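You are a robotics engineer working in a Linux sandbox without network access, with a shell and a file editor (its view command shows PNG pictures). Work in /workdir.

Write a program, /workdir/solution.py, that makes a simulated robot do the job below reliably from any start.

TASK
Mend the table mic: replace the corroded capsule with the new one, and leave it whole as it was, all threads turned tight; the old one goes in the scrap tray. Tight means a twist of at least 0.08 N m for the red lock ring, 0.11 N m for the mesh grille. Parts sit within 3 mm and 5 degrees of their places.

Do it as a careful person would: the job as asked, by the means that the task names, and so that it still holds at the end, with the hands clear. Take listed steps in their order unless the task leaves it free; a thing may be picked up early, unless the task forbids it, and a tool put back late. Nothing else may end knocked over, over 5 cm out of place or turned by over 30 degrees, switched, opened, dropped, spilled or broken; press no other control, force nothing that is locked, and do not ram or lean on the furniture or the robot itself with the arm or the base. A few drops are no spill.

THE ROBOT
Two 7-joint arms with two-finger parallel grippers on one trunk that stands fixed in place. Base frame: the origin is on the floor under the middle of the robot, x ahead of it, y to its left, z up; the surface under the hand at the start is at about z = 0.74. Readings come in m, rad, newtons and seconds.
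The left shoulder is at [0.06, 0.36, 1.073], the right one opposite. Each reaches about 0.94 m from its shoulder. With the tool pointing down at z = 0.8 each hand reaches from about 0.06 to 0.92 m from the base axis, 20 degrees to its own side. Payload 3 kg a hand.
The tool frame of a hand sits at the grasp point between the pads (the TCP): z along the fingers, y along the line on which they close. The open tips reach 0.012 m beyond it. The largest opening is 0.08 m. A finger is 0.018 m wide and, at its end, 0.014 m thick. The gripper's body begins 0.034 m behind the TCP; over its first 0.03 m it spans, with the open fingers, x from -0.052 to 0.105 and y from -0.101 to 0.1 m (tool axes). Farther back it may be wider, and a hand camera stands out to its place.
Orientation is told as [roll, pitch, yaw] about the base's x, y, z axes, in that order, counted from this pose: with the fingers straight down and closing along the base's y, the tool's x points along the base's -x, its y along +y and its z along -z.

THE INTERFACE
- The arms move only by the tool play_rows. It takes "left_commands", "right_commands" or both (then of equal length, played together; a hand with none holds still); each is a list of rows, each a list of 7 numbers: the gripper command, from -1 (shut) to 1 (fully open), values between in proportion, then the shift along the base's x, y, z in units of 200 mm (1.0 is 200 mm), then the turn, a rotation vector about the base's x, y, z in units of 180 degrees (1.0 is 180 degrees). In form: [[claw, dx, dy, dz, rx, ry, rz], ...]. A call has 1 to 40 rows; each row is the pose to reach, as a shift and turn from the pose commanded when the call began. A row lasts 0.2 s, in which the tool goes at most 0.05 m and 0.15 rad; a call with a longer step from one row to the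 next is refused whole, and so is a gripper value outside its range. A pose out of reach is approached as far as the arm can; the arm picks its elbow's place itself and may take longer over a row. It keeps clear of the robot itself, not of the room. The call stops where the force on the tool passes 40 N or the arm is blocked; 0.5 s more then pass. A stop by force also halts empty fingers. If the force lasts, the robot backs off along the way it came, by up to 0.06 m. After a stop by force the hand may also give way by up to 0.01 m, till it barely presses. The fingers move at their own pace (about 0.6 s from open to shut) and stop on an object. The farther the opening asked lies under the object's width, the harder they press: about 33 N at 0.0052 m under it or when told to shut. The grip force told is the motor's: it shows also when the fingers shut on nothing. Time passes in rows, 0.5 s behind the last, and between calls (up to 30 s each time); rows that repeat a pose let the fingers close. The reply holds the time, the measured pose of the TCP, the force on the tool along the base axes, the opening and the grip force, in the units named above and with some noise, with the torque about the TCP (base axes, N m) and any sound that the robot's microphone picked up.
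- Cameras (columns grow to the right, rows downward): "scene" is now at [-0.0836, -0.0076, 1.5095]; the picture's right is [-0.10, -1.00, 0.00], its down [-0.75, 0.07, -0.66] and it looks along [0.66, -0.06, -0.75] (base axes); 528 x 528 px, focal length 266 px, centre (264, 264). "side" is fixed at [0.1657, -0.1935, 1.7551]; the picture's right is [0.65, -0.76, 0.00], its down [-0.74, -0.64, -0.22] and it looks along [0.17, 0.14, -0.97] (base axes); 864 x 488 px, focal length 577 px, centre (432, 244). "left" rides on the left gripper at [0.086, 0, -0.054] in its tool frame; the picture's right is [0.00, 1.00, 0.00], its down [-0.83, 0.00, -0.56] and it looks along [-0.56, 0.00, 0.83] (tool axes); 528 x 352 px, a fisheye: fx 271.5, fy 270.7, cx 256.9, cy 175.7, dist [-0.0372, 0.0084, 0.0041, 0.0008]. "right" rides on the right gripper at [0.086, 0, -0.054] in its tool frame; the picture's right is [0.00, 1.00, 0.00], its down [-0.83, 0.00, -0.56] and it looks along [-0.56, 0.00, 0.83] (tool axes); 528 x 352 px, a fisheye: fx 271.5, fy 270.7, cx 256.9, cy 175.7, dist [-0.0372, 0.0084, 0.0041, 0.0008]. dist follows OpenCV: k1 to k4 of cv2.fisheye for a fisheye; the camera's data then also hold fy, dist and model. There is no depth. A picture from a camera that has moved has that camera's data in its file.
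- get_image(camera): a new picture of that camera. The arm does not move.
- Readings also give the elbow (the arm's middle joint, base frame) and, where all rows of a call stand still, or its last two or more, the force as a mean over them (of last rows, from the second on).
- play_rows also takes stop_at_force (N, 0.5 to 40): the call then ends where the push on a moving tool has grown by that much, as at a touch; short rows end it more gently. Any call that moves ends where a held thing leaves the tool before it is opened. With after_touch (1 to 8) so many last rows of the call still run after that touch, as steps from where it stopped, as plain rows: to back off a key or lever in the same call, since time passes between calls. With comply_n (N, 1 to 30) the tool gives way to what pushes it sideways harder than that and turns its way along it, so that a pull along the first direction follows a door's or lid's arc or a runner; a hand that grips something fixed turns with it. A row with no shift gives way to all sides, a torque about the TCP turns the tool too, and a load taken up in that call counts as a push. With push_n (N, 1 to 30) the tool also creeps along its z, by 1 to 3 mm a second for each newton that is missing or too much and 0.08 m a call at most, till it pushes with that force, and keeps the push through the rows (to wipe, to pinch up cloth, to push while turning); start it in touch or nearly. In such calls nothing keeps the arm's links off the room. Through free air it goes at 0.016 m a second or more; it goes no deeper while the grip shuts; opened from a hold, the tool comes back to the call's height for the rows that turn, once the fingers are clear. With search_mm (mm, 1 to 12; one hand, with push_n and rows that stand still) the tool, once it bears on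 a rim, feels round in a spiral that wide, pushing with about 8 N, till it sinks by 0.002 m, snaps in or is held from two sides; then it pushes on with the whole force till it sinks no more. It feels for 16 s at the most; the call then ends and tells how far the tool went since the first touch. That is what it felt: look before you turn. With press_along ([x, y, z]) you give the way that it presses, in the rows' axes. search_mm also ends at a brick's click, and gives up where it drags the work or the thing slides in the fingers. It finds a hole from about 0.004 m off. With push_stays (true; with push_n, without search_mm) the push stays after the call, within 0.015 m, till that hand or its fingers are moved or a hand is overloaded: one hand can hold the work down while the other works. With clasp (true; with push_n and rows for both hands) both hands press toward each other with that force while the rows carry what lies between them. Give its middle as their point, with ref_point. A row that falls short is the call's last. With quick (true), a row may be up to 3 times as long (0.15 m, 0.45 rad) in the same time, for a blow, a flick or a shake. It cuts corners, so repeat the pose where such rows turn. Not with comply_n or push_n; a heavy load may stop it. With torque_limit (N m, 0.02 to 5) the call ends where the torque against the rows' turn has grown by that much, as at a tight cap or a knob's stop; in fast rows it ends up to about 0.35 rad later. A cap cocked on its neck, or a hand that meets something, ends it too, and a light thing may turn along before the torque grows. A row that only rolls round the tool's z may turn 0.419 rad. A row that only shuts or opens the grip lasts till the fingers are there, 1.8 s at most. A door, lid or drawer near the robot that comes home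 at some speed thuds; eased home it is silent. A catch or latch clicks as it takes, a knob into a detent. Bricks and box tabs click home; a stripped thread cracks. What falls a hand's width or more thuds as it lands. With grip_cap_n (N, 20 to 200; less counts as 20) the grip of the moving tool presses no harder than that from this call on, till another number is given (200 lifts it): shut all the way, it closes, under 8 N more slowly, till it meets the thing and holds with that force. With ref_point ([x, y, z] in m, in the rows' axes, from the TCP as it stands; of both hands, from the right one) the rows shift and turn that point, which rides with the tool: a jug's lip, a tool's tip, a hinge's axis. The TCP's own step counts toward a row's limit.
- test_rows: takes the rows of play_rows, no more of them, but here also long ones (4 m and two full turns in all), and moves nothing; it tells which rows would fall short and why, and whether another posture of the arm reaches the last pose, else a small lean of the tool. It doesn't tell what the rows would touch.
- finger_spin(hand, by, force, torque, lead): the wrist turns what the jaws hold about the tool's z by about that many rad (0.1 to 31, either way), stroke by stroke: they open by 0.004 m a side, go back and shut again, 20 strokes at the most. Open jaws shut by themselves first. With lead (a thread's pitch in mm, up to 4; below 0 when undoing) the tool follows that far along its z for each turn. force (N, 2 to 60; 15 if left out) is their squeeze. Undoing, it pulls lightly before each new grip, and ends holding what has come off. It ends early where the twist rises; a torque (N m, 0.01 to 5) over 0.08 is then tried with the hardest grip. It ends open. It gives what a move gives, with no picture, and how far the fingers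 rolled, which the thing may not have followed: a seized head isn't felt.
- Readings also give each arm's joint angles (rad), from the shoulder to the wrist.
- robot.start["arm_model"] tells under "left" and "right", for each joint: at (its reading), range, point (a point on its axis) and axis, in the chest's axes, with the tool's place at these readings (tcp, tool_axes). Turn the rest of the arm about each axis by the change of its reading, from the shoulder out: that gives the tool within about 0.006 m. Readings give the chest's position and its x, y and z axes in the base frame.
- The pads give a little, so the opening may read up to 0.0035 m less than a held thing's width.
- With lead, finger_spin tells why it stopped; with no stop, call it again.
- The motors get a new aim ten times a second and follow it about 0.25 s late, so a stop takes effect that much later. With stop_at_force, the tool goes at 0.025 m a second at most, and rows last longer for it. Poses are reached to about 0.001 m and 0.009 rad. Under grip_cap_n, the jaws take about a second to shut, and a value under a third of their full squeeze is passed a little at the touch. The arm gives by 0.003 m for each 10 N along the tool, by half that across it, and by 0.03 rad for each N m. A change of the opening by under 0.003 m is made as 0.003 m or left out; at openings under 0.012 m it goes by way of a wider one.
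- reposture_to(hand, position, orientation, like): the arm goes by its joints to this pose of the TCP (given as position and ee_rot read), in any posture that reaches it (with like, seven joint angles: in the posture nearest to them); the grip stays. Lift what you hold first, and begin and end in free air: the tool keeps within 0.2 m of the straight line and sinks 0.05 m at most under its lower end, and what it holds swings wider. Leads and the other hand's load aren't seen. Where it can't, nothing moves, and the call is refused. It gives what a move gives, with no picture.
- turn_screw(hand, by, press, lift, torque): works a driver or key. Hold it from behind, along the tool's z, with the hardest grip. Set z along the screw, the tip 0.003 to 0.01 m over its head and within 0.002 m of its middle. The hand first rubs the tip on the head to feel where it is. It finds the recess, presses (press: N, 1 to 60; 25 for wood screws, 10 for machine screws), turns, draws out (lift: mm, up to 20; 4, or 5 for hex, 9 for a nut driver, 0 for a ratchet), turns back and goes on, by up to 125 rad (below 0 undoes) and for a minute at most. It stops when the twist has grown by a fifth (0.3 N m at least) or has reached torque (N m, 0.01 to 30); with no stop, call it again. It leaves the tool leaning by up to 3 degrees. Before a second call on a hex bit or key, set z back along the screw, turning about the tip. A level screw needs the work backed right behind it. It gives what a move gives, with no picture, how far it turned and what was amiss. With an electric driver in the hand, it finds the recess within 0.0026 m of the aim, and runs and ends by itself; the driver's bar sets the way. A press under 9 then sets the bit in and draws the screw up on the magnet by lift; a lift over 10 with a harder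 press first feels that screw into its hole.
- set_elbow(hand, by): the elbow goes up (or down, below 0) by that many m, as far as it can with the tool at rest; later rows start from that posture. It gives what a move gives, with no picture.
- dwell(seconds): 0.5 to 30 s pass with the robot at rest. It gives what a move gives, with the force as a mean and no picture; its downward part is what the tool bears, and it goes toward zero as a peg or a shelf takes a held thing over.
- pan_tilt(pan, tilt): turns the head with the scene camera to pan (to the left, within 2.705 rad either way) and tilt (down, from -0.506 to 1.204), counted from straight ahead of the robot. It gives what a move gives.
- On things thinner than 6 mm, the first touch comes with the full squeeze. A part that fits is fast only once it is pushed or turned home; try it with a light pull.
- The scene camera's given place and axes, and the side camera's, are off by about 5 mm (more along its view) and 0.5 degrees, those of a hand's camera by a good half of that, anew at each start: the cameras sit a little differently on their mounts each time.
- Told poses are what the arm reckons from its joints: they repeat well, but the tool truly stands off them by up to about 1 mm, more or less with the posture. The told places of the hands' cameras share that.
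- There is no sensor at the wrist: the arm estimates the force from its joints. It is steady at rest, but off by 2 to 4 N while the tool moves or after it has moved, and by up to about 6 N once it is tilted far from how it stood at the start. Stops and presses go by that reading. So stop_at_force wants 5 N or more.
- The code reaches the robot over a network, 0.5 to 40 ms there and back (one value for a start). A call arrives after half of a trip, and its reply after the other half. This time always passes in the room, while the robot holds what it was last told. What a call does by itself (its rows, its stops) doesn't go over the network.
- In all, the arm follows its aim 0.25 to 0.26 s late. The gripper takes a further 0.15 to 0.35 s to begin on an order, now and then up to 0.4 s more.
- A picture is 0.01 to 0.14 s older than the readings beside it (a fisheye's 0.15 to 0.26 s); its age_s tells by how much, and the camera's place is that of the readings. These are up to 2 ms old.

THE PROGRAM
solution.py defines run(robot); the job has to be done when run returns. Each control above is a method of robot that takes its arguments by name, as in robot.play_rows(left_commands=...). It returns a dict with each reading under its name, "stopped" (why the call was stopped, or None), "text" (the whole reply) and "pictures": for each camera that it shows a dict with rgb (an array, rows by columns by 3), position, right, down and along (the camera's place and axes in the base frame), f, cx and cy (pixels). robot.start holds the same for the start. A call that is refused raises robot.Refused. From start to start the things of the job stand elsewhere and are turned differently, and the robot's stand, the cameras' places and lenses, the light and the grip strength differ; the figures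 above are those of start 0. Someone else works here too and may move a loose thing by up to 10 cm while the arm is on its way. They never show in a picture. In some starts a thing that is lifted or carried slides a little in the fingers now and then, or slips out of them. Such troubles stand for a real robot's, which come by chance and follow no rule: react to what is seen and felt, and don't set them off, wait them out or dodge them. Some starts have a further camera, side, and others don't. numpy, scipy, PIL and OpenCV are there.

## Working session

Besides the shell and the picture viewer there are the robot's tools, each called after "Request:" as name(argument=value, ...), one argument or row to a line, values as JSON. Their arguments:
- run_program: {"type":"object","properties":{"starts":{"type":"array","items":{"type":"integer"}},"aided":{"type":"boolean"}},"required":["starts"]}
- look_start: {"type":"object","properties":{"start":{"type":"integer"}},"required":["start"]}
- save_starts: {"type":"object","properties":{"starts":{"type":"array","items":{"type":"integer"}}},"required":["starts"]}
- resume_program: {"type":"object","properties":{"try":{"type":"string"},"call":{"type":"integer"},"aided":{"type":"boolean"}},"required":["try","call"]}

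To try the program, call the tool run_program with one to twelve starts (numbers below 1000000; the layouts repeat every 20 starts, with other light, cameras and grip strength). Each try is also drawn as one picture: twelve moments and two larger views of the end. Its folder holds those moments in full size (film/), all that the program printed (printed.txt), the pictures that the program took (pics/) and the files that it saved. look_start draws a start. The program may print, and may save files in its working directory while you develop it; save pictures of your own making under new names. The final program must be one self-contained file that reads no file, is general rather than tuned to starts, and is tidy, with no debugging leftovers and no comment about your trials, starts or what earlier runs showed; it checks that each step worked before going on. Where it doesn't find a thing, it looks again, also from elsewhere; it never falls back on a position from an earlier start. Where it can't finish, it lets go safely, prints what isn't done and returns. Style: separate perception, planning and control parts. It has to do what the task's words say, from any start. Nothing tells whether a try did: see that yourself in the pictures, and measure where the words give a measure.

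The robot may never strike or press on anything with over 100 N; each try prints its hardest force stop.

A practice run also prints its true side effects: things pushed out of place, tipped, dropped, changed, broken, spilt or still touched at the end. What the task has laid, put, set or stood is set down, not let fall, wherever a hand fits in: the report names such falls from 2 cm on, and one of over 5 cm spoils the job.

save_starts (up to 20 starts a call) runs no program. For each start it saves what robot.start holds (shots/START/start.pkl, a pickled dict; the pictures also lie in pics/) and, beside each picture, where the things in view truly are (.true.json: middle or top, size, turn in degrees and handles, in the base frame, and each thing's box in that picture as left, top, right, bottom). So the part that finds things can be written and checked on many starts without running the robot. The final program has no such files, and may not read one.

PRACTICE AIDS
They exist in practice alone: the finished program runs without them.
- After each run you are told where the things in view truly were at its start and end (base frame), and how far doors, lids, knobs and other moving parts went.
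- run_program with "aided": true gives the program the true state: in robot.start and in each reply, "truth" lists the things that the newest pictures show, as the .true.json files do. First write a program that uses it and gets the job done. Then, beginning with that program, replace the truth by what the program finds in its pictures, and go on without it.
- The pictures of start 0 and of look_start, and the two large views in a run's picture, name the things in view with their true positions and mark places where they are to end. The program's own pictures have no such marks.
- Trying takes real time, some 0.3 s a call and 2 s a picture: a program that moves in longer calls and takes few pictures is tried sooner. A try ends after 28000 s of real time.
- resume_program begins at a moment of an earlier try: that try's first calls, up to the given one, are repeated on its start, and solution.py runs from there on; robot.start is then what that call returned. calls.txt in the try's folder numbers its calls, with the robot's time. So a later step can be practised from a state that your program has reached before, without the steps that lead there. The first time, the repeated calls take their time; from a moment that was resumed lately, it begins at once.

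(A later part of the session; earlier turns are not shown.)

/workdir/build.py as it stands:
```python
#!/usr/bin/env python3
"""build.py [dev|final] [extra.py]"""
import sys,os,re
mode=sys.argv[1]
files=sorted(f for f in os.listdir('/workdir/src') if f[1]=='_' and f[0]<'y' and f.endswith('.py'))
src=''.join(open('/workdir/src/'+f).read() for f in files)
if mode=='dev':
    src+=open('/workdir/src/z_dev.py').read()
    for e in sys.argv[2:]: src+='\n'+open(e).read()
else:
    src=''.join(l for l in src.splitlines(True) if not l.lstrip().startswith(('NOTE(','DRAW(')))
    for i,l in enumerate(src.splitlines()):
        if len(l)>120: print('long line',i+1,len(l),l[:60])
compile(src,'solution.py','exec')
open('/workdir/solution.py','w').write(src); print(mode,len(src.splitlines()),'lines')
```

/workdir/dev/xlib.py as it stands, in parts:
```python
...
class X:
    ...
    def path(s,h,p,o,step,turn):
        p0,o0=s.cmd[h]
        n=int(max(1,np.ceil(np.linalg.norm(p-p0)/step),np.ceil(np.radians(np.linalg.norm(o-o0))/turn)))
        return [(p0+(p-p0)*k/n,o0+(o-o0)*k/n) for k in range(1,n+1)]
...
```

Request:
run_program(
  starts=[1004,1005,1006,1007,1008,1009,1010,1011,1012,1013,1014,1015],
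)

```text
start 1004: the program ran to its end; ended at 719 s after 436 calls; force stops 0; side effects: none; picture: runs/040_start1004/film.png
truly, at the start (base frame, m): new capsule middle [0.604, -0.252, 0.76], turned -135.0 degrees; mesh grille middle [0.47, -0.145, 0.868], turned -90.0 degrees; scrap tray top [0.625, 0.185, 0.753], turned -90.0 degrees; scrap tray middle [0.625, 0.185, 0.76], turned -90.0 degrees; table mic middle [0.47, -0.145, 0.8], turned -90.0 degrees; blue project board middle [0.53, -0.025, 0.75], turned -90.0 degrees; microphone leaflet middle [0.825, -0.025, 0.873], turned -90.0 degrees
truly, at the end (base frame, m): new capsule middle [0.472, -0.143, 0.86], turned -73.0 degrees; mesh grille middle [0.472, -0.143, 0.868], turned -42.0 degrees; corroded capsule middle [0.624, 0.186, 0.771], turned -90.0 degrees; scrap tray top [0.625, 0.185, 0.753], turned -90.0 degrees
Setback: the new capsule had to be moved for a better grip
The ring is tight at 0.40 N m.
The grille is tight at 0.45 N m.
The mic is mended.

start 1005: the program ran to its end; ended at 660 s after 405 calls; force stops 0; side effects: none; picture: runs/040_start1005/film.png
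truly, at the start (base frame, m): new capsule middle [0.483, -0.285, 0.76], turned 126.0 degrees; mesh grille middle [0.42, -0.145, 0.868], turned -90.0 degrees; scrap tray top [0.575, 0.185, 0.753], turned -90.0 degrees; blue project board middle [0.48, -0.025, 0.75], turned -90.0 degrees; table mic middle [0.42, -0.145, 0.8], turned -90.0 degrees; scrap tray middle [0.575, 0.185, 0.76], turned -90.0 degrees; microphone leaflet middle [0.775, -0.025, 0.873], turned -90.0 degrees
truly, at the end (base frame, m): new capsule middle [0.419, -0.144, 0.86], turned -55.0 degrees; mesh grille middle [0.419, -0.144, 0.868], turned -37.0 degrees; corroded capsule middle [0.574, 0.186, 0.771], turned -90.0 degrees; scrap tray top [0.575, 0.185, 0.753], turned -90.0 degrees; teal band t-shirt middle [0.728, 0.569, 0.776], its own corners (two of the hem, then the upper outer ends) [[0.723, 0.648, 0.745], [0.731, 0.576, 0.745], [0.629, 0.519, 0.745], [0.804, 0.623, 0.745]], the middle of its top edge [0.704, 0.484, 0.749], 21% lying open; shirt basket middle [0.718, 0.572, 0.785], turned 180.0 degrees
The ring is tight at 0.39 N m.
The grille is tight at 0.74 N m.
The mic is mended.

start 1006: the program ran to its end; ended at 756 s after 462 calls; force stops 0; side effects: none; picture: runs/040_start1006/film.png
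truly, at the start (base frame, m): new capsule middle [0.658, -0.285, 0.76], turned -43.0 degrees; mesh grille middle [0.52, -0.195, 0.868], turned -90.0 degrees; scrap tray top [0.675, 0.135, 0.753], turned -90.0 degrees; table mic middle [0.52, -0.195, 0.8], turned -90.0 degrees; scrap tray middle [0.675, 0.135, 0.76], turned -90.0 degrees; microphone leaflet middle [0.875, -0.075, 0.873], turned -90.0 degrees; blue project board middle [0.58, -0.075, 0.75], turned -90.0 degrees
truly, at the end (base frame, m): new capsule middle [0.519, -0.194, 0.86], turned -74.0 degrees; mesh grille middle [0.519, -0.194, 0.868], turned -39.0 degrees; corroded capsule middle [0.671, 0.129, 0.771], turned -90.0 degrees; scrap tray top [0.675, 0.135, 0.753], turned -90.0 degrees
Setback: the ring slipped out of the fingers
Setback: the new capsule had to be moved for a better grip
Setback: the new capsule slipped out of the fingers
The ring is tight at 0.43 N m.
The grille is tight at 0.43 N m.
The mic is mended.

start 1007: the program ran to its end; ended at 757 s after 458 calls; force stops 0; side effects: none; picture: runs/040_start1007/film.png
truly, at the start (base frame, m): new capsule middle [0.465, -0.277, 0.76], turned 168.0 degrees; mesh grille middle [0.32, -0.195, 0.868], turned -90.0 degrees; scrap tray top [0.475, 0.135, 0.753], turned -90.0 degrees; microphone leaflet middle [0.675, -0.075, 0.873], turned -90.0 degrees; scrap tray middle [0.475, 0.135, 0.76], turned -90.0 degrees; blue project board middle [0.38, -0.075, 0.75], turned -90.0 degrees; table mic middle [0.32, -0.195, 0.8], turned -90.0 degrees
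truly, at the end (base frame, m): new capsule middle [0.32, -0.193, 0.86], turned -75.0 degrees; mesh grille middle [0.32, -0.193, 0.868], turned -56.0 degrees; corroded capsule middle [0.473, 0.136, 0.771], turned -90.0 degrees; scrap tray top [0.475, 0.135, 0.753], turned -90.0 degrees; teal band t-shirt middle [0.627, 0.519, 0.776], its own corners (two of the hem, then the upper outer ends) [[0.623, 0.598, 0.745], [0.631, 0.526, 0.745], [0.529, 0.47, 0.745], [0.704, 0.574, 0.745]], the middle of its top edge [0.604, 0.435, 0.749], 21% lying open; shirt basket middle [0.618, 0.522, 0.785], turned 180.0 degrees
Setback: the new capsule had to be moved for a better grip
The ring is tight at 0.40 N m.
The grille is tight at 0.59 N m.
The mic is mended.

start 1008: the program ran to its end; ended at 696 s after 420 calls; force stops 0; side effects: none; picture: runs/040_start1008/film.png
truly, at the start (base frame, m): new capsule middle [0.465, -0.192, 0.76], turned 116.0 degrees; mesh grille middle [0.32, -0.095, 0.868], turned -90.0 degrees; scrap tray top [0.475, 0.235, 0.753], turned -90.0 degrees; microphone leaflet middle [0.675, 0.025, 0.873], turned -90.0 degrees; scrap tray middle [0.475, 0.235, 0.76], turned -90.0 degrees; cooler swing button middle [0.677, -0.619, 0.76], slid to -0.0 (shut 0.0, open 0.001); cooler cool button middle [0.648, -0.65, 0.76], slid to -0.0 (shut 0.0, open 0.001); blue project board middle [0.38, 0.025, 0.75], turned -90.0 degrees; cooler speed button middle [0.618, -0.682, 0.76], slid to -0.0 (shut 0.0, open 0.001); cooler power button middle [0.589, -0.713, 0.76], slid to -0.0 (shut 0.0, open 0.001)
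truly, at the end (base frame, m): new capsule middle [0.32, -0.092, 0.86], turned 39.0 degrees; mesh grille middle [0.32, -0.092, 0.868], turned -28.0 degrees; corroded capsule middle [0.472, 0.233, 0.771], turned -88.0 degrees; scrap tray top [0.475, 0.235, 0.753], turned -90.0 degrees; teal band t-shirt middle [0.628, 0.619, 0.776], its own corners (two of the hem, then the upper outer ends) [[0.623, 0.698, 0.745], [0.631, 0.626, 0.745], [0.529, 0.569, 0.745], [0.704, 0.673, 0.745]], the middle of its top edge [0.604, 0.535, 0.749], 21% lying open; shirt basket middle [0.618, 0.622, 0.785], turned 180.0 degrees; cooler speed button middle [0.618, -0.682, 0.76], slid to -0.0 (shut 0.0, open 0.001); cooler power button middle [0.589, -0.713, 0.76], slid to -0.0 (shut 0.0, open 0.001); cooler cool button middle [0.648, -0.65, 0.76], slid to -0.0 (shut 0.0, open 0.001); cooler swing button middle [0.677, -0.619, 0.76], slid to -0.0 (shut 0.0, open 0.001); scrap tray middle [0.475, 0.235, 0.76], turned -90.0 degrees
truly, parts that move: cooler swing button slides from 0 (shut) to 1 (open) mm: -0 at the start, -0 to -0 on the way, -0 at the end; cooler cool button slides from 0 (shut) to 1 (open) mm: -0 at the start, -0 to -0 on the way, -0 at the end; cooler speed button slides from 0 (shut) to 1 (open) mm: -0 at the start, -0 to -0 on the way, -0 at the end; cooler power button slides from 0 (shut) to 1 (open) mm: -0 at the start, -0 to -0 on the way, -0 at the end
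The ring is tight at 0.50 N m.
Setback: the foam is no longer as it was
The grille is tight at 0.44 N m.
The mic is mended.

start 1009: the program ran to its end; ended at 678 s after 410 calls; force stops 0; side effects: none; picture: runs/040_start1009/film.png
truly, at the start (base frame, m): new capsule middle [0.618, -0.199, 0.76], turned -32.0 degrees; mesh grille middle [0.47, -0.045, 0.868], turned -90.0 degrees; scrap tray top [0.625, 0.285, 0.753], turned -90.0 degrees; table mic middle [0.47, -0.045, 0.8], turned -90.0 degrees; scrap tray middle [0.625, 0.285, 0.76], turned -90.0 degrees; microphone leaflet middle [0.825, 0.075, 0.873], turned -90.0 degrees; blue project board middle [0.53, 0.075, 0.75], turned -90.0 degrees
truly, at the end (base frame, m): new capsule middle [0.471, -0.046, 0.86], turned -37.0 degrees; mesh grille middle [0.471, -0.046, 0.868], turned 75.0 degrees; corroded capsule middle [0.625, 0.282, 0.771], turned -90.0 degrees; scrap tray top [0.625, 0.284, 0.753], turned -90.0 degrees
truly, parts that move: seventh cooler louvre turns from 0 (shut) to 35 (open) degrees: 0 at the start, 0 to 0 on the way, 0 at the end; sixth cooler louvre turns from 0 (shut) to 35 (open) degrees: 0 at the start, 0 to 0 on the way, 0 at the end
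Setback: the new capsule had to be moved for a better grip
The ring is tight at 0.37 N m.
The grille is tight at 0.40 N m.
The mic is mended.

start 1010: the program ran to its end; ended at 701 s after 430 calls; force stops 0; side effects: none; picture: runs/040_start1010/film.png
truly, at the start (base frame, m): new capsule middle [0.479, -0.105, 0.76], turned -49.0 degrees; mesh grille middle [0.37, 0.005, 0.868], turned -90.0 degrees; scrap tray top [0.525, 0.335, 0.753], turned -90.0 degrees; scrap tray middle [0.525, 0.335, 0.76], turned -90.0 degrees; blue project board middle [0.43, 0.125, 0.75], turned -90.0 degrees; microphone leaflet middle [0.725, 0.125, 0.873], turned -90.0 degrees; table mic middle [0.37, 0.005, 0.8], turned -90.0 degrees
truly, at the end (base frame, m): new capsule middle [0.371, 0.005, 0.86], turned -36.0 degrees; mesh grille middle [0.371, 0.005, 0.868], turned -39.0 degrees; corroded capsule middle [0.528, 0.335, 0.771], turned -90.0 degrees; scrap tray top [0.526, 0.335, 0.753], turned -90.0 degrees; scrap tray middle [0.526, 0.335, 0.76], turned -90.0 degrees; cooler power button middle [0.639, -0.613, 0.76], slid to -0.0 (shut 0.0, open 0.001); cooler speed button middle [0.668, -0.582, 0.76], slid to -0.0 (shut 0.0, open 0.001); cooler cool button middle [0.698, -0.55, 0.76], slid to -0.0 (shut 0.0, open 0.001)
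truly, parts that move: cooler power button slides from 0 (shut) to 1 (open) mm: -0 at the start, -0 to -0 on the way, -0 at the end; cooler speed button slides from 0 (shut) to 1 (open) mm: -0 at the start, -0 to -0 on the way, -0 at the end; cooler cool button slides from 0 (shut) to 1 (open) mm: -0 at the start, -0 to -0 on the way, -0 at the end
Setback: the left hand fell short of a pose
The ring is tight at 0.57 N m.
Setback: the foam slipped out of the fingers
The grille is tight at 0.45 N m.
The mic is mended.

start 1011: the program ran to its end; ended at 859 s after 526 calls; force stops 0; side effects: none; picture: runs/040_start1011/film.png
truly, at the start (base frame, m): new capsule middle [0.632, -0.15, 0.76], turned 146.0 degrees; mesh grille middle [0.47, 0.005, 0.868], turned -90.0 degrees; scrap tray top [0.625, 0.335, 0.753], turned -90.0 degrees; blue project board middle [0.53, 0.125, 0.75], turned -90.0 degrees; table mic middle [0.47, 0.005, 0.8], turned -90.0 degrees; scrap tray middle [0.625, 0.335, 0.76], turned -90.0 degrees; microphone leaflet middle [0.825, 0.125, 0.873], turned -90.0 degrees
truly, at the end (base frame, m): new capsule middle [0.468, 0.009, 0.861], turned 50.0 degrees; mesh grille middle [0.469, 0.009, 0.868], turned -137.0 degrees; corroded capsule middle [0.626, 0.337, 0.771], turned -88.0 degrees; scrap tray top [0.625, 0.335, 0.753], turned -90.0 degrees; scrap tray middle [0.625, 0.335, 0.76], turned -90.0 degrees
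truly, parts that move: seventh cooler louvre turns from 0 (shut) to 35 (open) degrees: 0 at the start, 0 to 0 on the way, 0 at the end; sixth cooler louvre turns from 0 (shut) to 35 (open) degrees: 0 at the start, 0 to 0 on the way, 0 at the end
Setback: the grille slipped out of the fingers
Setback: the new capsule had to be moved for a better grip
The ring is tight at 0.33 N m.
Setback: the grille had to be moved for a better grip
Setback: the grille slipped out of the fingers
The grille is tight at 0.39 N m.
The mic is mended.

start 1012: the program ran to its end; ended at 642 s after 398 calls; force stops 0; side effects: none; picture: runs/040_start1012/film.png
truly, at the start (base frame, m): new capsule middle [0.555, -0.191, 0.76], turned 144.0 degrees; mesh grille middle [0.47, -0.045, 0.868], turned -90.0 degrees; scrap tray top [0.625, 0.285, 0.753], turned -90.0 degrees; blue project board middle [0.53, 0.075, 0.75], turned -90.0 degrees; scrap tray middle [0.625, 0.285, 0.76], turned -90.0 degrees; table mic middle [0.47, -0.045, 0.8], turned -90.0 degrees; microphone leaflet middle [0.825, 0.075, 0.873], turned -90.0 degrees
truly, at the end (base frame, m): new capsule middle [0.469, -0.045, 0.86], turned -37.0 degrees; mesh grille middle [0.469, -0.045, 0.868], turned -46.0 degrees; corroded capsule middle [0.621, 0.28, 0.771], turned -90.0 degrees; scrap tray top [0.625, 0.285, 0.753], turned -90.0 degrees
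The ring is tight at 0.30 N m.
The grille is tight at 0.37 N m.
The mic is mended.

start 1013: the program ran to its end; ended at 671 s after 405 calls; force stops 1, the hardest at 40 N; side effects: none; picture: runs/040_start1013/film.png
truly, at the start (base frame, m): new capsule middle [0.454, -0.144, 0.76], turned -109.0 degrees; mesh grille middle [0.32, 0.005, 0.868], turned -90.0 degrees; scrap tray top [0.475, 0.335, 0.753], turned -90.0 degrees; scrap tray middle [0.475, 0.335, 0.76], turned -90.0 degrees; microphone leaflet middle [0.675, 0.125, 0.873], turned -90.0 degrees; blue project board middle [0.38, 0.125, 0.75], turned -90.0 degrees; table mic middle [0.32, 0.005, 0.8], turned -90.0 degrees; cooler swing button middle [0.677, -0.519, 0.76], slid to -0.0 (shut 0.0, open 0.001)
truly, at the end (base frame, m): new capsule middle [0.322, 0.002, 0.86], turned 49.0 degrees; mesh grille middle [0.322, 0.002, 0.868], turned -37.0 degrees; corroded capsule middle [0.473, 0.334, 0.771], turned -90.0 degrees; scrap tray top [0.475, 0.334, 0.753], turned -90.0 degrees; scrap tray middle [0.475, 0.334, 0.76], turned -90.0 degrees; cooler power button middle [0.589, -0.613, 0.76], slid to -0.0 (shut 0.0, open 0.001); cooler speed button middle [0.618, -0.582, 0.76], slid to -0.0 (shut 0.0, open 0.001); cooler cool button middle [0.648, -0.55, 0.76], slid to -0.0 (shut 0.0, open 0.001); cooler swing button middle [0.677, -0.519, 0.76], slid to -0.0 (shut 0.0, open 0.001); teal band t-shirt middle [0.628, 0.719, 0.776], its own corners (two of the hem, then the upper outer ends) [[0.623, 0.798, 0.745], [0.631, 0.726, 0.745], [0.529, 0.669, 0.745], [0.704, 0.773, 0.745]], the middle of its top edge [0.605, 0.635, 0.749], 21% lying open; shirt basket middle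 [0.618, 0.722, 0.785], turned 180.0 degrees
truly, parts that move: cooler swing button slides from 0 (shut) to 1 (open) mm: -0 at the start, -0 to -0 on the way, -0 at the end; cooler power button slides from 0 (shut) to 1 (open) mm: -0 at the start, -0 to -0 on the way, -0 at the end; cooler speed button slides from 0 (shut) to 1 (open) mm: -0 at the start, -0 to -0 on the way, -0 at the end; cooler cool button slides from 0 (shut) to 1 (open) mm: -0 at the start, -0 to -0 on the way, -0 at the end; seventh cooler louvre turns from 0 (shut) to 35 (open) degrees: 0 at the start, 0 to 0 on the way, 0 at the end; sixth cooler louvre turns from 0 (shut) to 35 (open) degrees: 0 at the start, 0 to 0 on the way, 0 at the end
The ring is tight at 0.30 N m.
Setback: the grille is no longer as it was
The grille is tight at 0.31 N m.
The mic is mended.

start 1014: the program ran to its end; ended at 704 s after 412 calls; force stops 0; side effects: none; picture: runs/040_start1014/film.png
truly, at the start (base frame, m): new capsule middle [0.495, -0.368, 0.751], turned -154.0 degrees; mesh grille middle [0.32, -0.145, 0.868], turned -90.0 degrees; scrap tray top [0.475, 0.185, 0.753], turned -90.0 degrees; blue project board middle [0.38, -0.025, 0.75], turned -90.0 degrees; scrap tray middle [0.475, 0.185, 0.76], turned -90.0 degrees; table mic middle [0.32, -0.145, 0.8], turned -90.0 degrees; microphone leaflet middle [0.675, -0.025, 0.873], turned -90.0 degrees
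truly, at the end (base frame, m): new capsule middle [0.322, -0.144, 0.86], turned -42.0 degrees; mesh grille middle [0.322, -0.144, 0.868], turned -29.0 degrees; corroded capsule middle [0.474, 0.191, 0.771], turned -84.0 degrees; scrap tray top [0.475, 0.185, 0.753], turned -90.0 degrees; teal band t-shirt middle [0.627, 0.569, 0.776], its own corners (two of the hem, then the upper outer ends) [[0.623, 0.648, 0.745], [0.631, 0.576, 0.745], [0.529, 0.52, 0.745], [0.704, 0.624, 0.745]], the middle of its top edge [0.604, 0.485, 0.749], 21% lying open; shirt basket middle [0.618, 0.572, 0.785], turned 180.0 degrees; cooler cool button middle [0.648, -0.7, 0.76], slid to -0.0 (shut 0.0, open 0.001); cooler speed button middle [0.618, -0.731, 0.76], slid to -0.0 (shut 0.0, open 0.001); cooler swing button middle [0.677, -0.669, 0.76], slid to -0.0 (shut 0.0, open 0.001)
truly, parts that move: cooler cool button slides from 0 (shut) to 1 (open) mm: -0 at the start, -0 to -0 on the way, -0 at the end; cooler speed button slides from 0 (shut) to 1 (open) mm: -0 at the start, -0 to -0 on the way, -0 at the end; cooler swing button slides from 0 (shut) to 1 (open) mm: -0 at the start, -0 to -0 on the way, -0 at the end; cooler power button slides from 0 (shut) to 1 (open) mm: -0 at the start, -0 to -0 on the way, -0 at the end; seventh cooler louvre turns from 0 (shut) to 35 (open) degrees: 0 at the start, 0 to 0 on the way, 0 at the end; sixth cooler louvre turns from 0 (shut) to 35 (open) degrees: 0 at the start, 0 to 0 on the way, 0 at the end; fifth cooler louvre turns from 0 (shut) to 35 (open) degrees: 0 at the start, 0 to 0 on the way, 0 at the end; fourth cooler louvre turns from 0 (shut) to 35 (open) degrees: 0 at the start, 0 to 0 on the way, 0 at the end
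The ring is tight at 0.31 N m.
The grille is tight at 0.56 N m.
The mic is mended.

start 1015: the program ran to its end; ended at 704 s after 422 calls; force stops 0; side effects: none; picture: runs/040_start1015/film.png
truly, at the start (base frame, m): new capsule middle [0.482, -0.12, 0.76], turned 161.0 degrees; mesh grille middle [0.32, -0.045, 0.868], turned -90.0 degrees; scrap tray top [0.475, 0.285, 0.753], turned -90.0 degrees; microphone leaflet middle [0.675, 0.075, 0.873], turned -90.0 degrees; scrap tray middle [0.475, 0.285, 0.76], turned -90.0 degrees; table mic middle [0.32, -0.045, 0.8], turned -90.0 degrees; blue project board middle [0.38, 0.075, 0.75], turned -90.0 degrees
truly, at the end (base frame, m): new capsule middle [0.319, -0.045, 0.86], turned -55.0 degrees; mesh grille middle [0.319, -0.045, 0.868], turned -24.0 degrees; corroded capsule middle [0.472, 0.284, 0.771], turned -90.0 degrees; scrap tray top [0.475, 0.284, 0.753], turned -90.0 degrees; cooler power button middle [0.589, -0.663, 0.76], slid to -0.0 (shut 0.0, open 0.001); cooler speed button middle [0.618, -0.632, 0.76], slid to -0.0 (shut 0.0, open 0.001); scrap tray middle [0.475, 0.284, 0.76], turned -90.0 degrees; teal band t-shirt middle [0.628, 0.669, 0.776], its own corners (two of the hem, then the upper outer ends) [[0.623, 0.748, 0.745], [0.631, 0.676, 0.745], [0.529, 0.619, 0.745], [0.704, 0.723, 0.745]], the middle of its top edge [0.605, 0.585, 0.749], 21% lying open; cooler cool button middle [0.648, -0.6, 0.76], slid to -0.0 (shut 0.0, open 0.001); shirt basket middle [0.618, 0.672, 0.785], turned 180.0 degrees; cooler swing button middle [0.677, -0.569, 0.76], slid to -0.0 (shut 0.0, open 0.001)
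truly, parts that move: cooler speed button slides from 0 (shut) to 1 (open) mm: -0 at the start, -0 to -0 on the way, -0 at the end; cooler cool button slides from 0 (shut) to 1 (open) mm: -0 at the start, -0 to -0 on the way, -0 at the end; cooler swing button slides from 0 (shut) to 1 (open) mm: -0 at the start, -0 to -0 on the way, -0 at the end; cooler power button slides from 0 (shut) to 1 (open) mm: -0 at the start, -0 to -0 on the way, -0 at the end
Setback: the left hand fell short of a pose
The ring is tight at 0.56 N m.
Setback: the grille slipped out of the fingers
The grille is tight at 0.42 N m.
The mic is mended.
```

```bash
cd /workdir && ls runs/040_start1011 runs/040_start1011/pics | head -20; ls runs/040_start1011/pics | wc -l; ls runs/040_start1011/pics | tail -6; head -5 runs/040_start1010/calls.txt | cut -c1-250; grep -n -i "short\|out of reach" runs/040_start1010/calls.txt runs/040_start1015/calls.txt | cut -c1-300 | head; grep -l "fell short" runs/03*/printed.txt
```

```text
runs/040_start1011:
calls.txt
film
film.png
pics
printed.txt
solution.py

runs/040_start1011/pics:
000_left.json
000_left.png
000_right.json
000_right.png
000_scene.json
000_scene.png
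000_side.json
000_side.png
006_right.json
006_right.png
009_right.json
172
528_left.json
528_left.png
571_left.json
571_left.png
574_left.json
574_left.png
1 0.2 s test_rows
2 2.7 s play_rows
3 2.7 s test_rows
4 5.8 s play_rows
5 5.8 s get_image
```

```bash
cd /workdir && cat > dev/sheet.py <<'E'
import sys,glob,cv2,numpy as np,os,json,re
rows=[]
for d in sorted(glob.glob(f'/workdir/runs/{sys.argv[1]}_start*')):
    R=sorted(glob.glob(d+'/pics/*_right.png')); L=sorted(glob.glob(d+'/pics/*_left.png'))
    n=lambda f:int(os.path.basename(f)[:3])
    grp=[R[-1]]
    for f in R[-2::-1]:
        if n(grp[0])-n(f)<14: grp.insert(0,f)
        else: break
    ims=[]
    for f in (grp[0],L[-1],L[-2]):
        im=cv2.imread(f); c=im[176-85:176+85,257-65:257+65] if f!=L[-2] else im[176-85:176+85,257-85:257+85]
        ims.append(c)
    t=np.hstack(ims).copy(); cv2.putText(t,d.split('start')[-1],(2,12),0,0.45,(0,255,255),1); rows.append(t)
while len(rows)%3: rows.append(rows[0]*0)
cv2.imwrite('/workdir/pics/m.png',np.vstack([np.hstack(rows[i:i+3]) for i in range(0,len(rows),3)]))
E
python3 dev/sheet.py 040
```

```text
(no output)
```

View /workdir/pics/m.png

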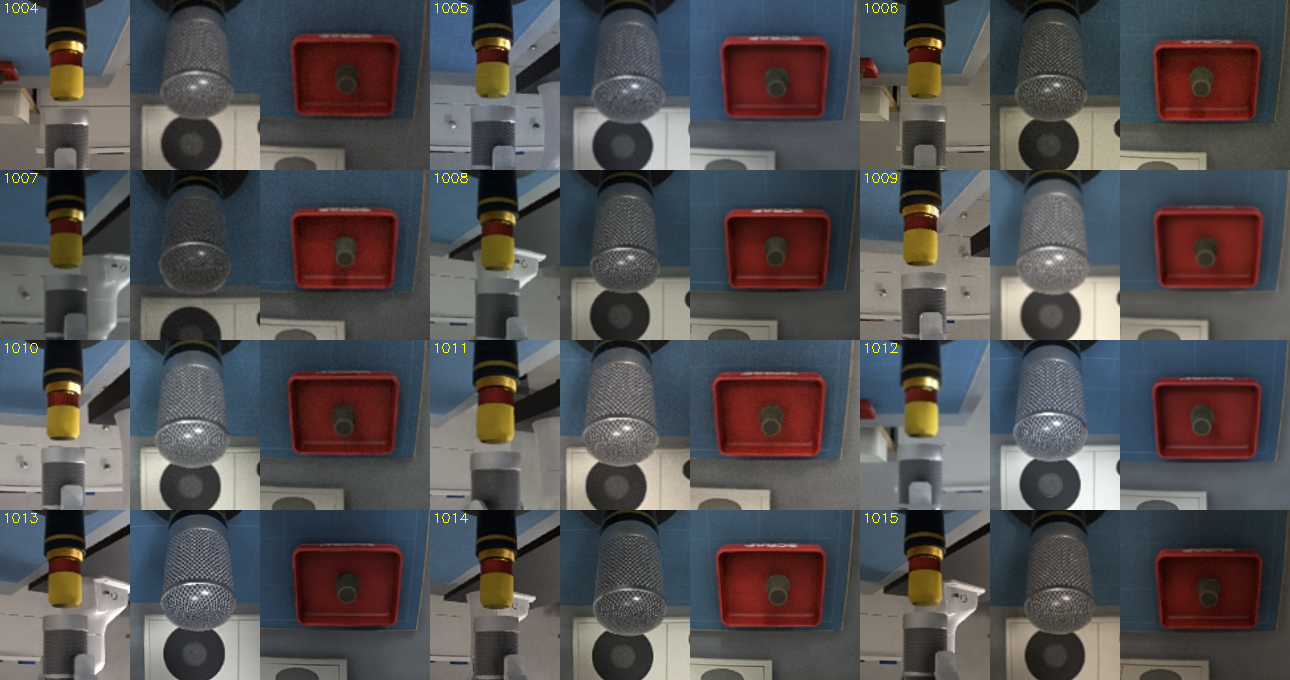

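```bash
cd /workdir && python3 build.py dev
```

```text
dev 2215 lines
```

Request:
run_program(
  starts=[1010,1011,1015,1016,1017,1018,1019,1020,1021,1022],
  aided=true,
)

```text
start 1010: the program ran to its end; ended at 672 s after 406 calls; force stops 1, the hardest at 40 N; side effects: none; picture: runs/041_start1010/film.png
truly, at the start (base frame, m): new capsule middle [0.479, -0.105, 0.76], turned -49.0 degrees; mesh grille middle [0.37, 0.005, 0.868], turned -90.0 degrees; scrap tray top [0.525, 0.335, 0.753], turned -90.0 degrees; scrap tray middle [0.525, 0.335, 0.76], turned -90.0 degrees; blue project board middle [0.43, 0.125, 0.75], turned -90.0 degrees; microphone leaflet middle [0.725, 0.125, 0.873], turned -90.0 degrees; table mic middle [0.37, 0.005, 0.8], turned -90.0 degrees
truly, at the end (base frame, m): new capsule middle [0.372, 0.004, 0.86], turned -33.0 degrees; mesh grille middle [0.372, 0.004, 0.868], turned -40.0 degrees; corroded capsule middle [0.529, 0.335, 0.771], turned -89.0 degrees; scrap tray top [0.525, 0.335, 0.753], turned -90.0 degrees; scrap tray middle [0.525, 0.335, 0.76], turned -90.0 degrees; cooler power button middle [0.639, -0.613, 0.76], slid to -0.0 (shut 0.0, open 0.001); cooler speed button middle [0.668, -0.582, 0.76], slid to -0.0 (shut 0.0, open 0.001); cooler cool button middle [0.698, -0.55, 0.76], slid to -0.0 (shut 0.0, open 0.001)
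truly, parts that move: cooler power button slides from 0 (shut) to 1 (open) mm: -0 at the start, -0 to -0 on the way, -0 at the end; cooler speed button slides from 0 (shut) to 1 (open) mm: -0 at the start, -0 to -0 on the way, -0 at the end; cooler cool button slides from 0 (shut) to 1 (open) mm: -0 at the start, -0 to -0 on the way, -0 at the end
The ring is tight at 0.31 N m.
The grille is tight at 0.34 N m.
The mic is mended.

start 1011: the program ran to its end; ended at 985 s after 583 calls; force stops 0; side effects: none; picture: runs/041_start1011/film.png
truly, at the start (base frame, m): new capsule middle [0.632, -0.15, 0.76], turned 146.0 degrees; mesh grille middle [0.47, 0.005, 0.868], turned -90.0 degrees; scrap tray top [0.625, 0.335, 0.753], turned -90.0 degrees; blue project board middle [0.53, 0.125, 0.75], turned -90.0 degrees; table mic middle [0.47, 0.005, 0.8], turned -90.0 degrees; scrap tray middle [0.625, 0.335, 0.76], turned -90.0 degrees; microphone leaflet middle [0.825, 0.125, 0.873], turned -90.0 degrees
truly, at the end (base frame, m): new capsule middle [0.469, 0.008, 0.86], turned 52.0 degrees; mesh grille middle [0.469, 0.008, 0.868], turned 72.0 degrees; corroded capsule middle [0.626, 0.337, 0.771], turned -88.0 degrees; scrap tray top [0.625, 0.335, 0.753], turned -90.0 degrees; scrap tray middle [0.625, 0.335, 0.76], turned -90.0 degrees
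truly, parts that move: seventh cooler louvre turns from 0 (shut) to 35 (open) degrees: 0 at the start, 0 to 0 on the way, 0 at the end; sixth cooler louvre turns from 0 (shut) to 35 (open) degrees: 0 at the start, 0 to 0 on the way, 0 at the end
Setback: the new capsule had to be moved for a better grip
Setback: the new capsule slipped out of the fingers
The ring is tight at 0.50 N m.
Setback: the foam slipped out of the fingers
Setback: the foam slipped out of the fingers
Setback: the foam slipped out of the fingers
Setback: the foam had to be moved for a better grip
The grille is tight at 0.51 N m.
The mic is mended.

start 1015: the program ran to its end; ended at 653 s after 391 calls; force stops 0; side effects: none; picture: runs/041_start1015/film.png
truly, at the start (base frame, m): new capsule middle [0.482, -0.12, 0.76], turned 161.0 degrees; mesh grille middle [0.32, -0.045, 0.868], turned -90.0 degrees; scrap tray top [0.475, 0.285, 0.753], turned -90.0 degrees; microphone leaflet middle [0.675, 0.075, 0.873], turned -90.0 degrees; scrap tray middle [0.475, 0.285, 0.76], turned -90.0 degrees; table mic middle [0.32, -0.045, 0.8], turned -90.0 degrees; blue project board middle [0.38, 0.075, 0.75], turned -90.0 degrees
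truly, at the end (base frame, m): new capsule middle [0.319, -0.045, 0.86], turned -55.0 degrees; mesh grille middle [0.319, -0.045, 0.868], turned -31.0 degrees; corroded capsule middle [0.471, 0.284, 0.771], turned -90.0 degrees; scrap tray top [0.475, 0.285, 0.753], turned -90.0 degrees; cooler power button middle [0.589, -0.663, 0.76], slid to -0.0 (shut 0.0, open 0.001); cooler speed button middle [0.618, -0.632, 0.76], slid to -0.0 (shut 0.0, open 0.001); scrap tray middle [0.475, 0.285, 0.76], turned -90.0 degrees; teal band t-shirt middle [0.628, 0.669, 0.776], its own corners (two of the hem, then the upper outer ends) [[0.623, 0.748, 0.745], [0.631, 0.676, 0.745], [0.529, 0.619, 0.745], [0.704, 0.723, 0.745]], the middle of its top edge [0.605, 0.585, 0.749], 21% lying open; cooler cool button middle [0.648, -0.6, 0.76], slid to -0.0 (shut 0.0, open 0.001); shirt basket middle [0.618, 0.672, 0.785], turned 180.0 degrees; cooler swing button middle [0.677, -0.569, 0.76], slid to -0.0 (shut 0.0, open 0.001)
truly, parts that move: cooler speed button slides from 0 (shut) to 1 (open) mm: -0 at the start, -0 to -0 on the way, -0 at the end; cooler cool button slides from 0 (shut) to 1 (open) mm: -0 at the start, -0 to -0 on the way, -0 at the end; cooler swing button slides from 0 (shut) to 1 (open) mm: -0 at the start, -0 to -0 on the way, -0 at the end; cooler power button slides from 0 (shut) to 1 (open) mm: -0 at the start, -0 to -0 on the way, -0 at the end
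Setback: the left hand fell short of a pose
The ring is tight at 0.51 N m.
The grille is tight at 0.54 N m.
The mic is mended.

start 1016: the program ran to its end; ended at 689 s after 414 calls; force stops 0; side effects: none; picture: runs/041_start1016/film.png
truly, at the start (base frame, m): new capsule middle [0.476, -0.202, 0.76], turned 177.0 degrees; mesh grille middle [0.37, -0.095, 0.868], turned -90.0 degrees; scrap tray top [0.525, 0.235, 0.753], turned -90.0 degrees; microphone leaflet middle [0.725, 0.025, 0.873], turned -90.0 degrees; scrap tray middle [0.525, 0.235, 0.76], turned -90.0 degrees; blue project board middle [0.43, 0.025, 0.75], turned -90.0 degrees; table mic middle [0.37, -0.095, 0.8], turned -90.0 degrees; cooler swing button middle [0.727, -0.619, 0.76], slid to -0.0 (shut 0.0, open 0.001)
truly, at the end (base frame, m): new capsule middle [0.369, -0.091, 0.86], turned 37.0 degrees; mesh grille middle [0.369, -0.091, 0.868], turned -29.0 degrees; corroded capsule middle [0.522, 0.235, 0.771], turned -86.0 degrees; scrap tray top [0.525, 0.235, 0.753], turned -90.0 degrees; teal band t-shirt middle [0.677, 0.619, 0.776], its own corners (two of the hem, then the upper outer ends) [[0.673, 0.698, 0.745], [0.681, 0.626, 0.745], [0.579, 0.57, 0.745], [0.754, 0.674, 0.745]], the middle of its top edge [0.654, 0.535, 0.749], 21% lying open; shirt basket middle [0.668, 0.622, 0.785], turned 180.0 degrees; cooler power button middle [0.639, -0.713, 0.76], slid to -0.0 (shut 0.0, open 0.001); scrap tray middle [0.525, 0.235, 0.76], turned -90.0 degrees; cooler speed button middle [0.668, -0.681, 0.76], slid to -0.0 (shut 0.0, open 0.001)
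truly, parts that move: cooler swing button slides from 0 (shut) to 1 (open) mm: -0 at the start, -0 to -0 on the way, -0 at the end; cooler power button slides from 0 (shut) to 1 (open) mm: -0 at the start, -0 to -0 on the way, -0 at the end; cooler speed button slides from 0 (shut) to 1 (open) mm: -0 at the start, -0 to -0 on the way, -0 at the end
Setback: the fingers did not close on the ring
The ring is tight at 0.43 N m.
The grille is tight at 0.30 N m.
The mic is mended.

start 1017: the program ran to its end; ended at 704 s after 425 calls; force stops 0; side effects: none; picture: runs/041_start1017/film.png
truly, at the start (base frame, m): new capsule middle [0.534, -0.183, 0.76], turned -90.0 degrees; mesh grille middle [0.37, -0.095, 0.868], turned -90.0 degrees; scrap tray top [0.525, 0.235, 0.753], turned -90.0 degrees; scrap tray middle [0.525, 0.235, 0.76], turned -90.0 degrees; microphone leaflet middle [0.725, 0.025, 0.873], turned -90.0 degrees; blue project board middle [0.43, 0.025, 0.75], turned -90.0 degrees; table mic middle [0.37, -0.095, 0.8], turned -90.0 degrees
truly, at the end (base frame, m): new capsule middle [0.373, -0.096, 0.86], turned -58.0 degrees; mesh grille middle [0.373, -0.096, 0.868], turned -33.0 degrees; corroded capsule middle [0.527, 0.239, 0.771], turned -90.0 degrees; scrap tray top [0.525, 0.234, 0.753], turned -90.0 degrees; teal band t-shirt middle [0.678, 0.619, 0.776], its own corners (two of the hem, then the upper outer ends) [[0.673, 0.698, 0.745], [0.681, 0.626, 0.745], [0.579, 0.569, 0.745], [0.754, 0.673, 0.745]], the middle of its top edge [0.654, 0.535, 0.749], 21% lying open; shirt basket middle [0.668, 0.622, 0.785], turned 180.0 degrees; cooler power button middle [0.639, -0.713, 0.76], slid to -0.0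 (shut 0.0, open 0.001); scrap tray middle [0.525, 0.234, 0.76], turned -90.0 degrees; cooler speed button middle [0.668, -0.682, 0.76], slid to -0.0 (shut 0.0, open 0.001)
truly, parts that move: cooler power button slides from 0 (shut) to 1 (open) mm: -0 at the start, -0 to -0 on the way, -0 at the end; cooler speed button slides from 0 (shut) to 1 (open) mm: -0 at the start, -0 to -0 on the way, -0 at the end
Setback: the new capsule had to be moved for a better grip
The ring is tight at 0.34 N m.
The grille is tight at 0.52 N m.
The mic is mended.

start 1018: the program ran to its end; ended at 743 s after 444 calls; force stops 0; side effects: none; picture: runs/041_start1018/film.png
truly, at the start (base frame, m): new capsule middle [0.413, -0.186, 0.76], turned -12.0 degrees; mesh grille middle [0.32, -0.045, 0.868], turned -90.0 degrees; scrap tray top [0.475, 0.285, 0.753], turned -90.0 degrees; microphone leaflet middle [0.675, 0.075, 0.873], turned -90.0 degrees; scrap tray middle [0.475, 0.285, 0.76], turned -90.0 degrees; table mic middle [0.32, -0.045, 0.8], turned -90.0 degrees
truly, at the end (base frame, m): new capsule middle [0.321, -0.047, 0.86], turned -39.0 degrees; mesh grille middle [0.321, -0.047, 0.868], turned -31.0 degrees; corroded capsule middle [0.473, 0.287, 0.771], turned -89.0 degrees; scrap tray top [0.475, 0.284, 0.753], turned -90.0 degrees; cooler power button middle [0.589, -0.663, 0.76], slid to -0.0 (shut 0.0, open 0.001); cooler speed button middle [0.618, -0.631, 0.76], slid to -0.0 (shut 0.0, open 0.001); scrap tray middle [0.475, 0.284, 0.76], turned -90.0 degrees; teal band t-shirt middle [0.627, 0.669, 0.776], its own corners (two of the hem, then the upper outer ends) [[0.623, 0.748, 0.745], [0.631, 0.676, 0.745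], [0.529, 0.62, 0.745], [0.704, 0.724, 0.745]], the middle of its top edge [0.604, 0.585, 0.749], 21% lying open; cooler cool button middle [0.648, -0.6, 0.76], slid to -0.0 (shut 0.0, open 0.001); shirt basket middle [0.618, 0.672, 0.785], turned 180.0 degrees; cooler swing button middle [0.677, -0.569, 0.76], slid to -0.0 (shut 0.0, open 0.001)
truly, parts that move: cooler swing button slides from 0 (shut) to 1 (open) mm: -0 at the start, -0 to -0 on the way, -0 at the end; cooler power button slides from 0 (shut) to 1 (open) mm: -0 at the start, -0 to -0 on the way, -0 at the end; cooler speed button slides from 0 (shut) to 1 (open) mm: -0 at the start, -0 to -0 on the way, -0 at the end; cooler cool button slides from 0 (shut) to 1 (open) mm: -0 at the start, -0 to -0 on the way, -0 at the end; seventh cooler louvre turns from 0 (shut) to 35 (open) degrees: 0 at the start, 0 to 0 on the way, 0 at the end
The ring is tight at 0.54 N m.
Setback: the foam slipped out of the fingers
The grille is tight at 0.46 N m.
The mic is mended.

start 1019: the program ran to its end; ended at 672 s after 409 calls; force stops 0; side effects: none; picture: runs/041_start1019/film.png
truly, at the start (base frame, m): new capsule middle [0.483, -0.136, 0.76], turned -142.0 degrees; mesh grille middle [0.37, 0.005, 0.868], turned -90.0 degrees; scrap tray top [0.525, 0.335, 0.753], turned -90.0 degrees; scrap tray middle [0.525, 0.335, 0.76], turned -90.0 degrees; table mic middle [0.37, 0.005, 0.8], turned -90.0 degrees; microphone leaflet middle [0.725, 0.125, 0.873], turned -90.0 degrees; blue project board middle [0.43, 0.125, 0.75], turned -90.0 degrees
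truly, at the end (base frame, m): new capsule middle [0.37, 0.01, 0.86], turned 34.0 degrees; mesh grille middle [0.37, 0.01, 0.868], turned -41.0 degrees; corroded capsule middle [0.522, 0.328, 0.771], turned -85.0 degrees; scrap tray top [0.525, 0.335, 0.753], turned -90.0 degrees; scrap tray middle [0.525, 0.335, 0.76], turned -90.0 degrees; cooler power button middle [0.639, -0.613, 0.76], slid to -0.0 (shut 0.0, open 0.001); cooler speed button middle [0.668, -0.582, 0.76], slid to -0.0 (shut 0.0, open 0.001); cooler cool button middle [0.698, -0.55, 0.76], slid to -0.0 (shut 0.0, open 0.001)
truly, parts that move: cooler power button slides from 0 (shut) to 1 (open) mm: -0 at the start, -0 to -0 on the way, -0 at the end; cooler speed button slides from 0 (shut) to 1 (open) mm: -0 at the start, -0 to -0 on the way, -0 at the end; cooler cool button slides from 0 (shut) to 1 (open) mm: -0 at the start, -0 to -0 on the way, -0 at the end; seventh cooler louvre turns from 0 (shut) to 35 (open) degrees: 0 at the start, 0 to 0 on the way, 0 at the end
The ring is tight at 0.42 N m.
The grille is tight at 0.58 N m.
The mic is mended.

start 1020: the program ran to its end; ended at 807 s after 471 calls; force stops 0; side effects: none; picture: runs/041_start1020/film.png
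truly, at the start (base frame, m): new capsule middle [0.346, -0.232, 0.76], turned 147.0 degrees; mesh grille middle [0.32, -0.145, 0.868], turned -90.0 degrees; scrap tray top [0.475, 0.185, 0.753], turned -90.0 degrees; microphone leaflet middle [0.675, -0.025, 0.873], turned -90.0 degrees; scrap tray middle [0.475, 0.185, 0.76], turned -90.0 degrees; blue project board middle [0.38, -0.025, 0.75], turned -90.0 degrees; table mic middle [0.32, -0.145, 0.8], turned -90.0 degrees
truly, at the end (base frame, m): new capsule middle [0.322, -0.143, 0.86], turned -73.0 degrees; mesh grille middle [0.322, -0.143, 0.868], turned -17.0 degrees; corroded capsule middle [0.476, 0.19, 0.771], turned -90.0 degrees; scrap tray top [0.475, 0.185, 0.753], turned -90.0 degrees; teal band t-shirt middle [0.627, 0.569, 0.776], its own corners (two of the hem, then the upper outer ends) [[0.623, 0.648, 0.745], [0.631, 0.576, 0.745], [0.529, 0.52, 0.745], [0.704, 0.624, 0.745]], the middle of its top edge [0.604, 0.485, 0.749], 21% lying open; shirt basket middle [0.618, 0.572, 0.785], turned 180.0 degrees; cooler cool button middle [0.648, -0.7, 0.76], slid to -0.0 (shut 0.0, open 0.001); cooler speed button middle [0.618, -0.731, 0.76], slid to -0.0 (shut 0.0, open 0.001)
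truly, parts that move: cooler cool button slides from 0 (shut) to 1 (open) mm: -0 at the start, -0 to -0 on the way, -0 at the end; cooler speed button slides from 0 (shut) to 1 (open) mm: -0 at the start, -0 to -0 on the way, -0 at the end; cooler swing button slides from 0 (shut) to 1 (open) mm: -0 at the start, -0 to -0 on the way, -0 at the end
Setback: the new capsule had to be moved for a better grip
The ring is tight at 0.37 N m.
Setback: the grille slipped out of the fingers
The grille is tight at 0.45 N m.
The mic is mended.

start 1021: the program ran to its end; ended at 745 s after 449 calls; force stops 0; side effects: none; picture: runs/041_start1021/film.png
truly, at the start (base frame, m): new capsule middle [0.601, -0.247, 0.751], turned -68.0 degrees; mesh grille middle [0.42, -0.045, 0.868], turned -90.0 degrees; scrap tray top [0.575, 0.285, 0.753], turned -90.0 degrees; microphone leaflet middle [0.775, 0.075, 0.873], turned -90.0 degrees; scrap tray middle [0.575, 0.285, 0.76], turned -90.0 degrees; blue project board middle [0.48, 0.075, 0.75], turned -90.0 degrees; table mic middle [0.42, -0.045, 0.8], turned -90.0 degrees
truly, at the end (base frame, m): new capsule middle [0.421, -0.046, 0.86], turned 53.0 degrees; mesh grille middle [0.421, -0.046, 0.868], turned -22.0 degrees; corroded capsule middle [0.579, 0.282, 0.771], turned -87.0 degrees; scrap tray top [0.575, 0.285, 0.753], turned -90.0 degrees; scrap tray middle [0.575, 0.285, 0.76], turned -90.0 degrees
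truly, parts that move: cooler swing button slides from 0 (shut) to 1 (open) mm: -0 at the start, -0 to -0 on the way, -0 at the end; cooler cool button slides from 0 (shut) to 1 (open) mm: -0 at the start, -0 to -0 on the way, -0 at the end; cooler speed button slides from 0 (shut) to 1 (open) mm: -0 at the start, -0 to -0 on the way, -0 at the end; seventh cooler louvre turns from 0 (shut) to 35 (open) degrees: 0 at the start, 0 to 0 on the way, 0 at the end; sixth cooler louvre turns from 0 (shut) to 35 (open) degrees: 0 at the start, 0 to 0 on the way, 0 at the end; cooler power button slides from 0 (shut) to 1 (open) mm: -0 at the start, -0 to -0 on the way, -0 at the end; fifth cooler louvre turns from 0 (shut) to 35 (open) degrees: 0 at the start, 0 to 0 on the way, 0 at the end; fourth cooler louvre turns from 0 (shut) to 35 (open) degrees: 0 at the start, 0 to 0 on the way, 0 at the end
Setback: the old capsule slipped out of the fingers
Setback: the new capsule had to be moved for a better grip
The ring is tight at 0.43 N m.
Setback: the foam is no longer as it was
The grille is tight at 0.63 N m.
The mic is mended.

start 1022: the program ran to its end; ended at 812 s after 485 calls; force stops 0; side effects: none; picture: runs/041_start1022/film.png
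truly, at the start (base frame, m): new capsule middle [0.414, -0.297, 0.76], turned 146.0 degrees; mesh grille middle [0.32, -0.145, 0.868], turned -90.0 degrees; scrap tray top [0.475, 0.185, 0.753], turned -90.0 degrees; blue project board middle [0.38, -0.025, 0.75], turned -90.0 degrees; table mic middle [0.32, -0.145, 0.8], turned -90.0 degrees; scrap tray middle [0.475, 0.185, 0.76], turned -90.0 degrees
truly, at the end (base frame, m): new capsule middle [0.322, -0.146, 0.86], turned -51.0 degrees; mesh grille middle [0.322, -0.146, 0.868], turned -26.0 degrees; corroded capsule middle [0.478, 0.182, 0.771], turned -87.0 degrees; scrap tray top [0.476, 0.185, 0.753], turned -90.0 degrees; teal band t-shirt middle [0.627, 0.569, 0.776], its own corners (two of the hem, then the upper outer ends) [[0.623, 0.648, 0.745], [0.631, 0.576, 0.745], [0.529, 0.52, 0.745], [0.704, 0.624, 0.745]], the middle of its top edge [0.604, 0.485, 0.749], 21% lying open; shirt basket middle [0.618, 0.572, 0.785], turned 180.0 degrees; cooler cool button middle [0.648, -0.7, 0.76], slid to -0.0 (shut 0.0, open 0.001); cooler speed button middle [0.618, -0.731, 0.76], slid to -0.0 (shut 0.0, open 0.001); cooler swing button middle [0.677, -0.669, 0.76], slid to -0.0 (shut 0.0, open 0.001)
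truly, parts that move: cooler cool button slides from 0 (shut) to 1 (open) mm: -0 at the start, -0 to -0 on the way, -0 at the end; cooler speed button slides from 0 (shut) to 1 (open) mm: -0 at the start, -0 to -0 on the way, -0 at the end; cooler swing button slides from 0 (shut) to 1 (open) mm: -0 at the start, -0 to -0 on the way, -0 at the end; cooler power button slides from 0 (shut) to 1 (open) mm: -0 at the start, -0 to -0 on the way, -0 at the end; seventh cooler louvre turns from 0 (shut) to 35 (open) degrees: 0 at the start, 0 to 0 on the way, 0 at the end
Setback: the new capsule had to be moved for a better grip
Setback: the new capsule had to be moved for a better grip
Setback: the ring is no longer as it was
The ring is tight at 0.33 N m.
The grille is tight at 0.33 N m.
The mic is mended.
```

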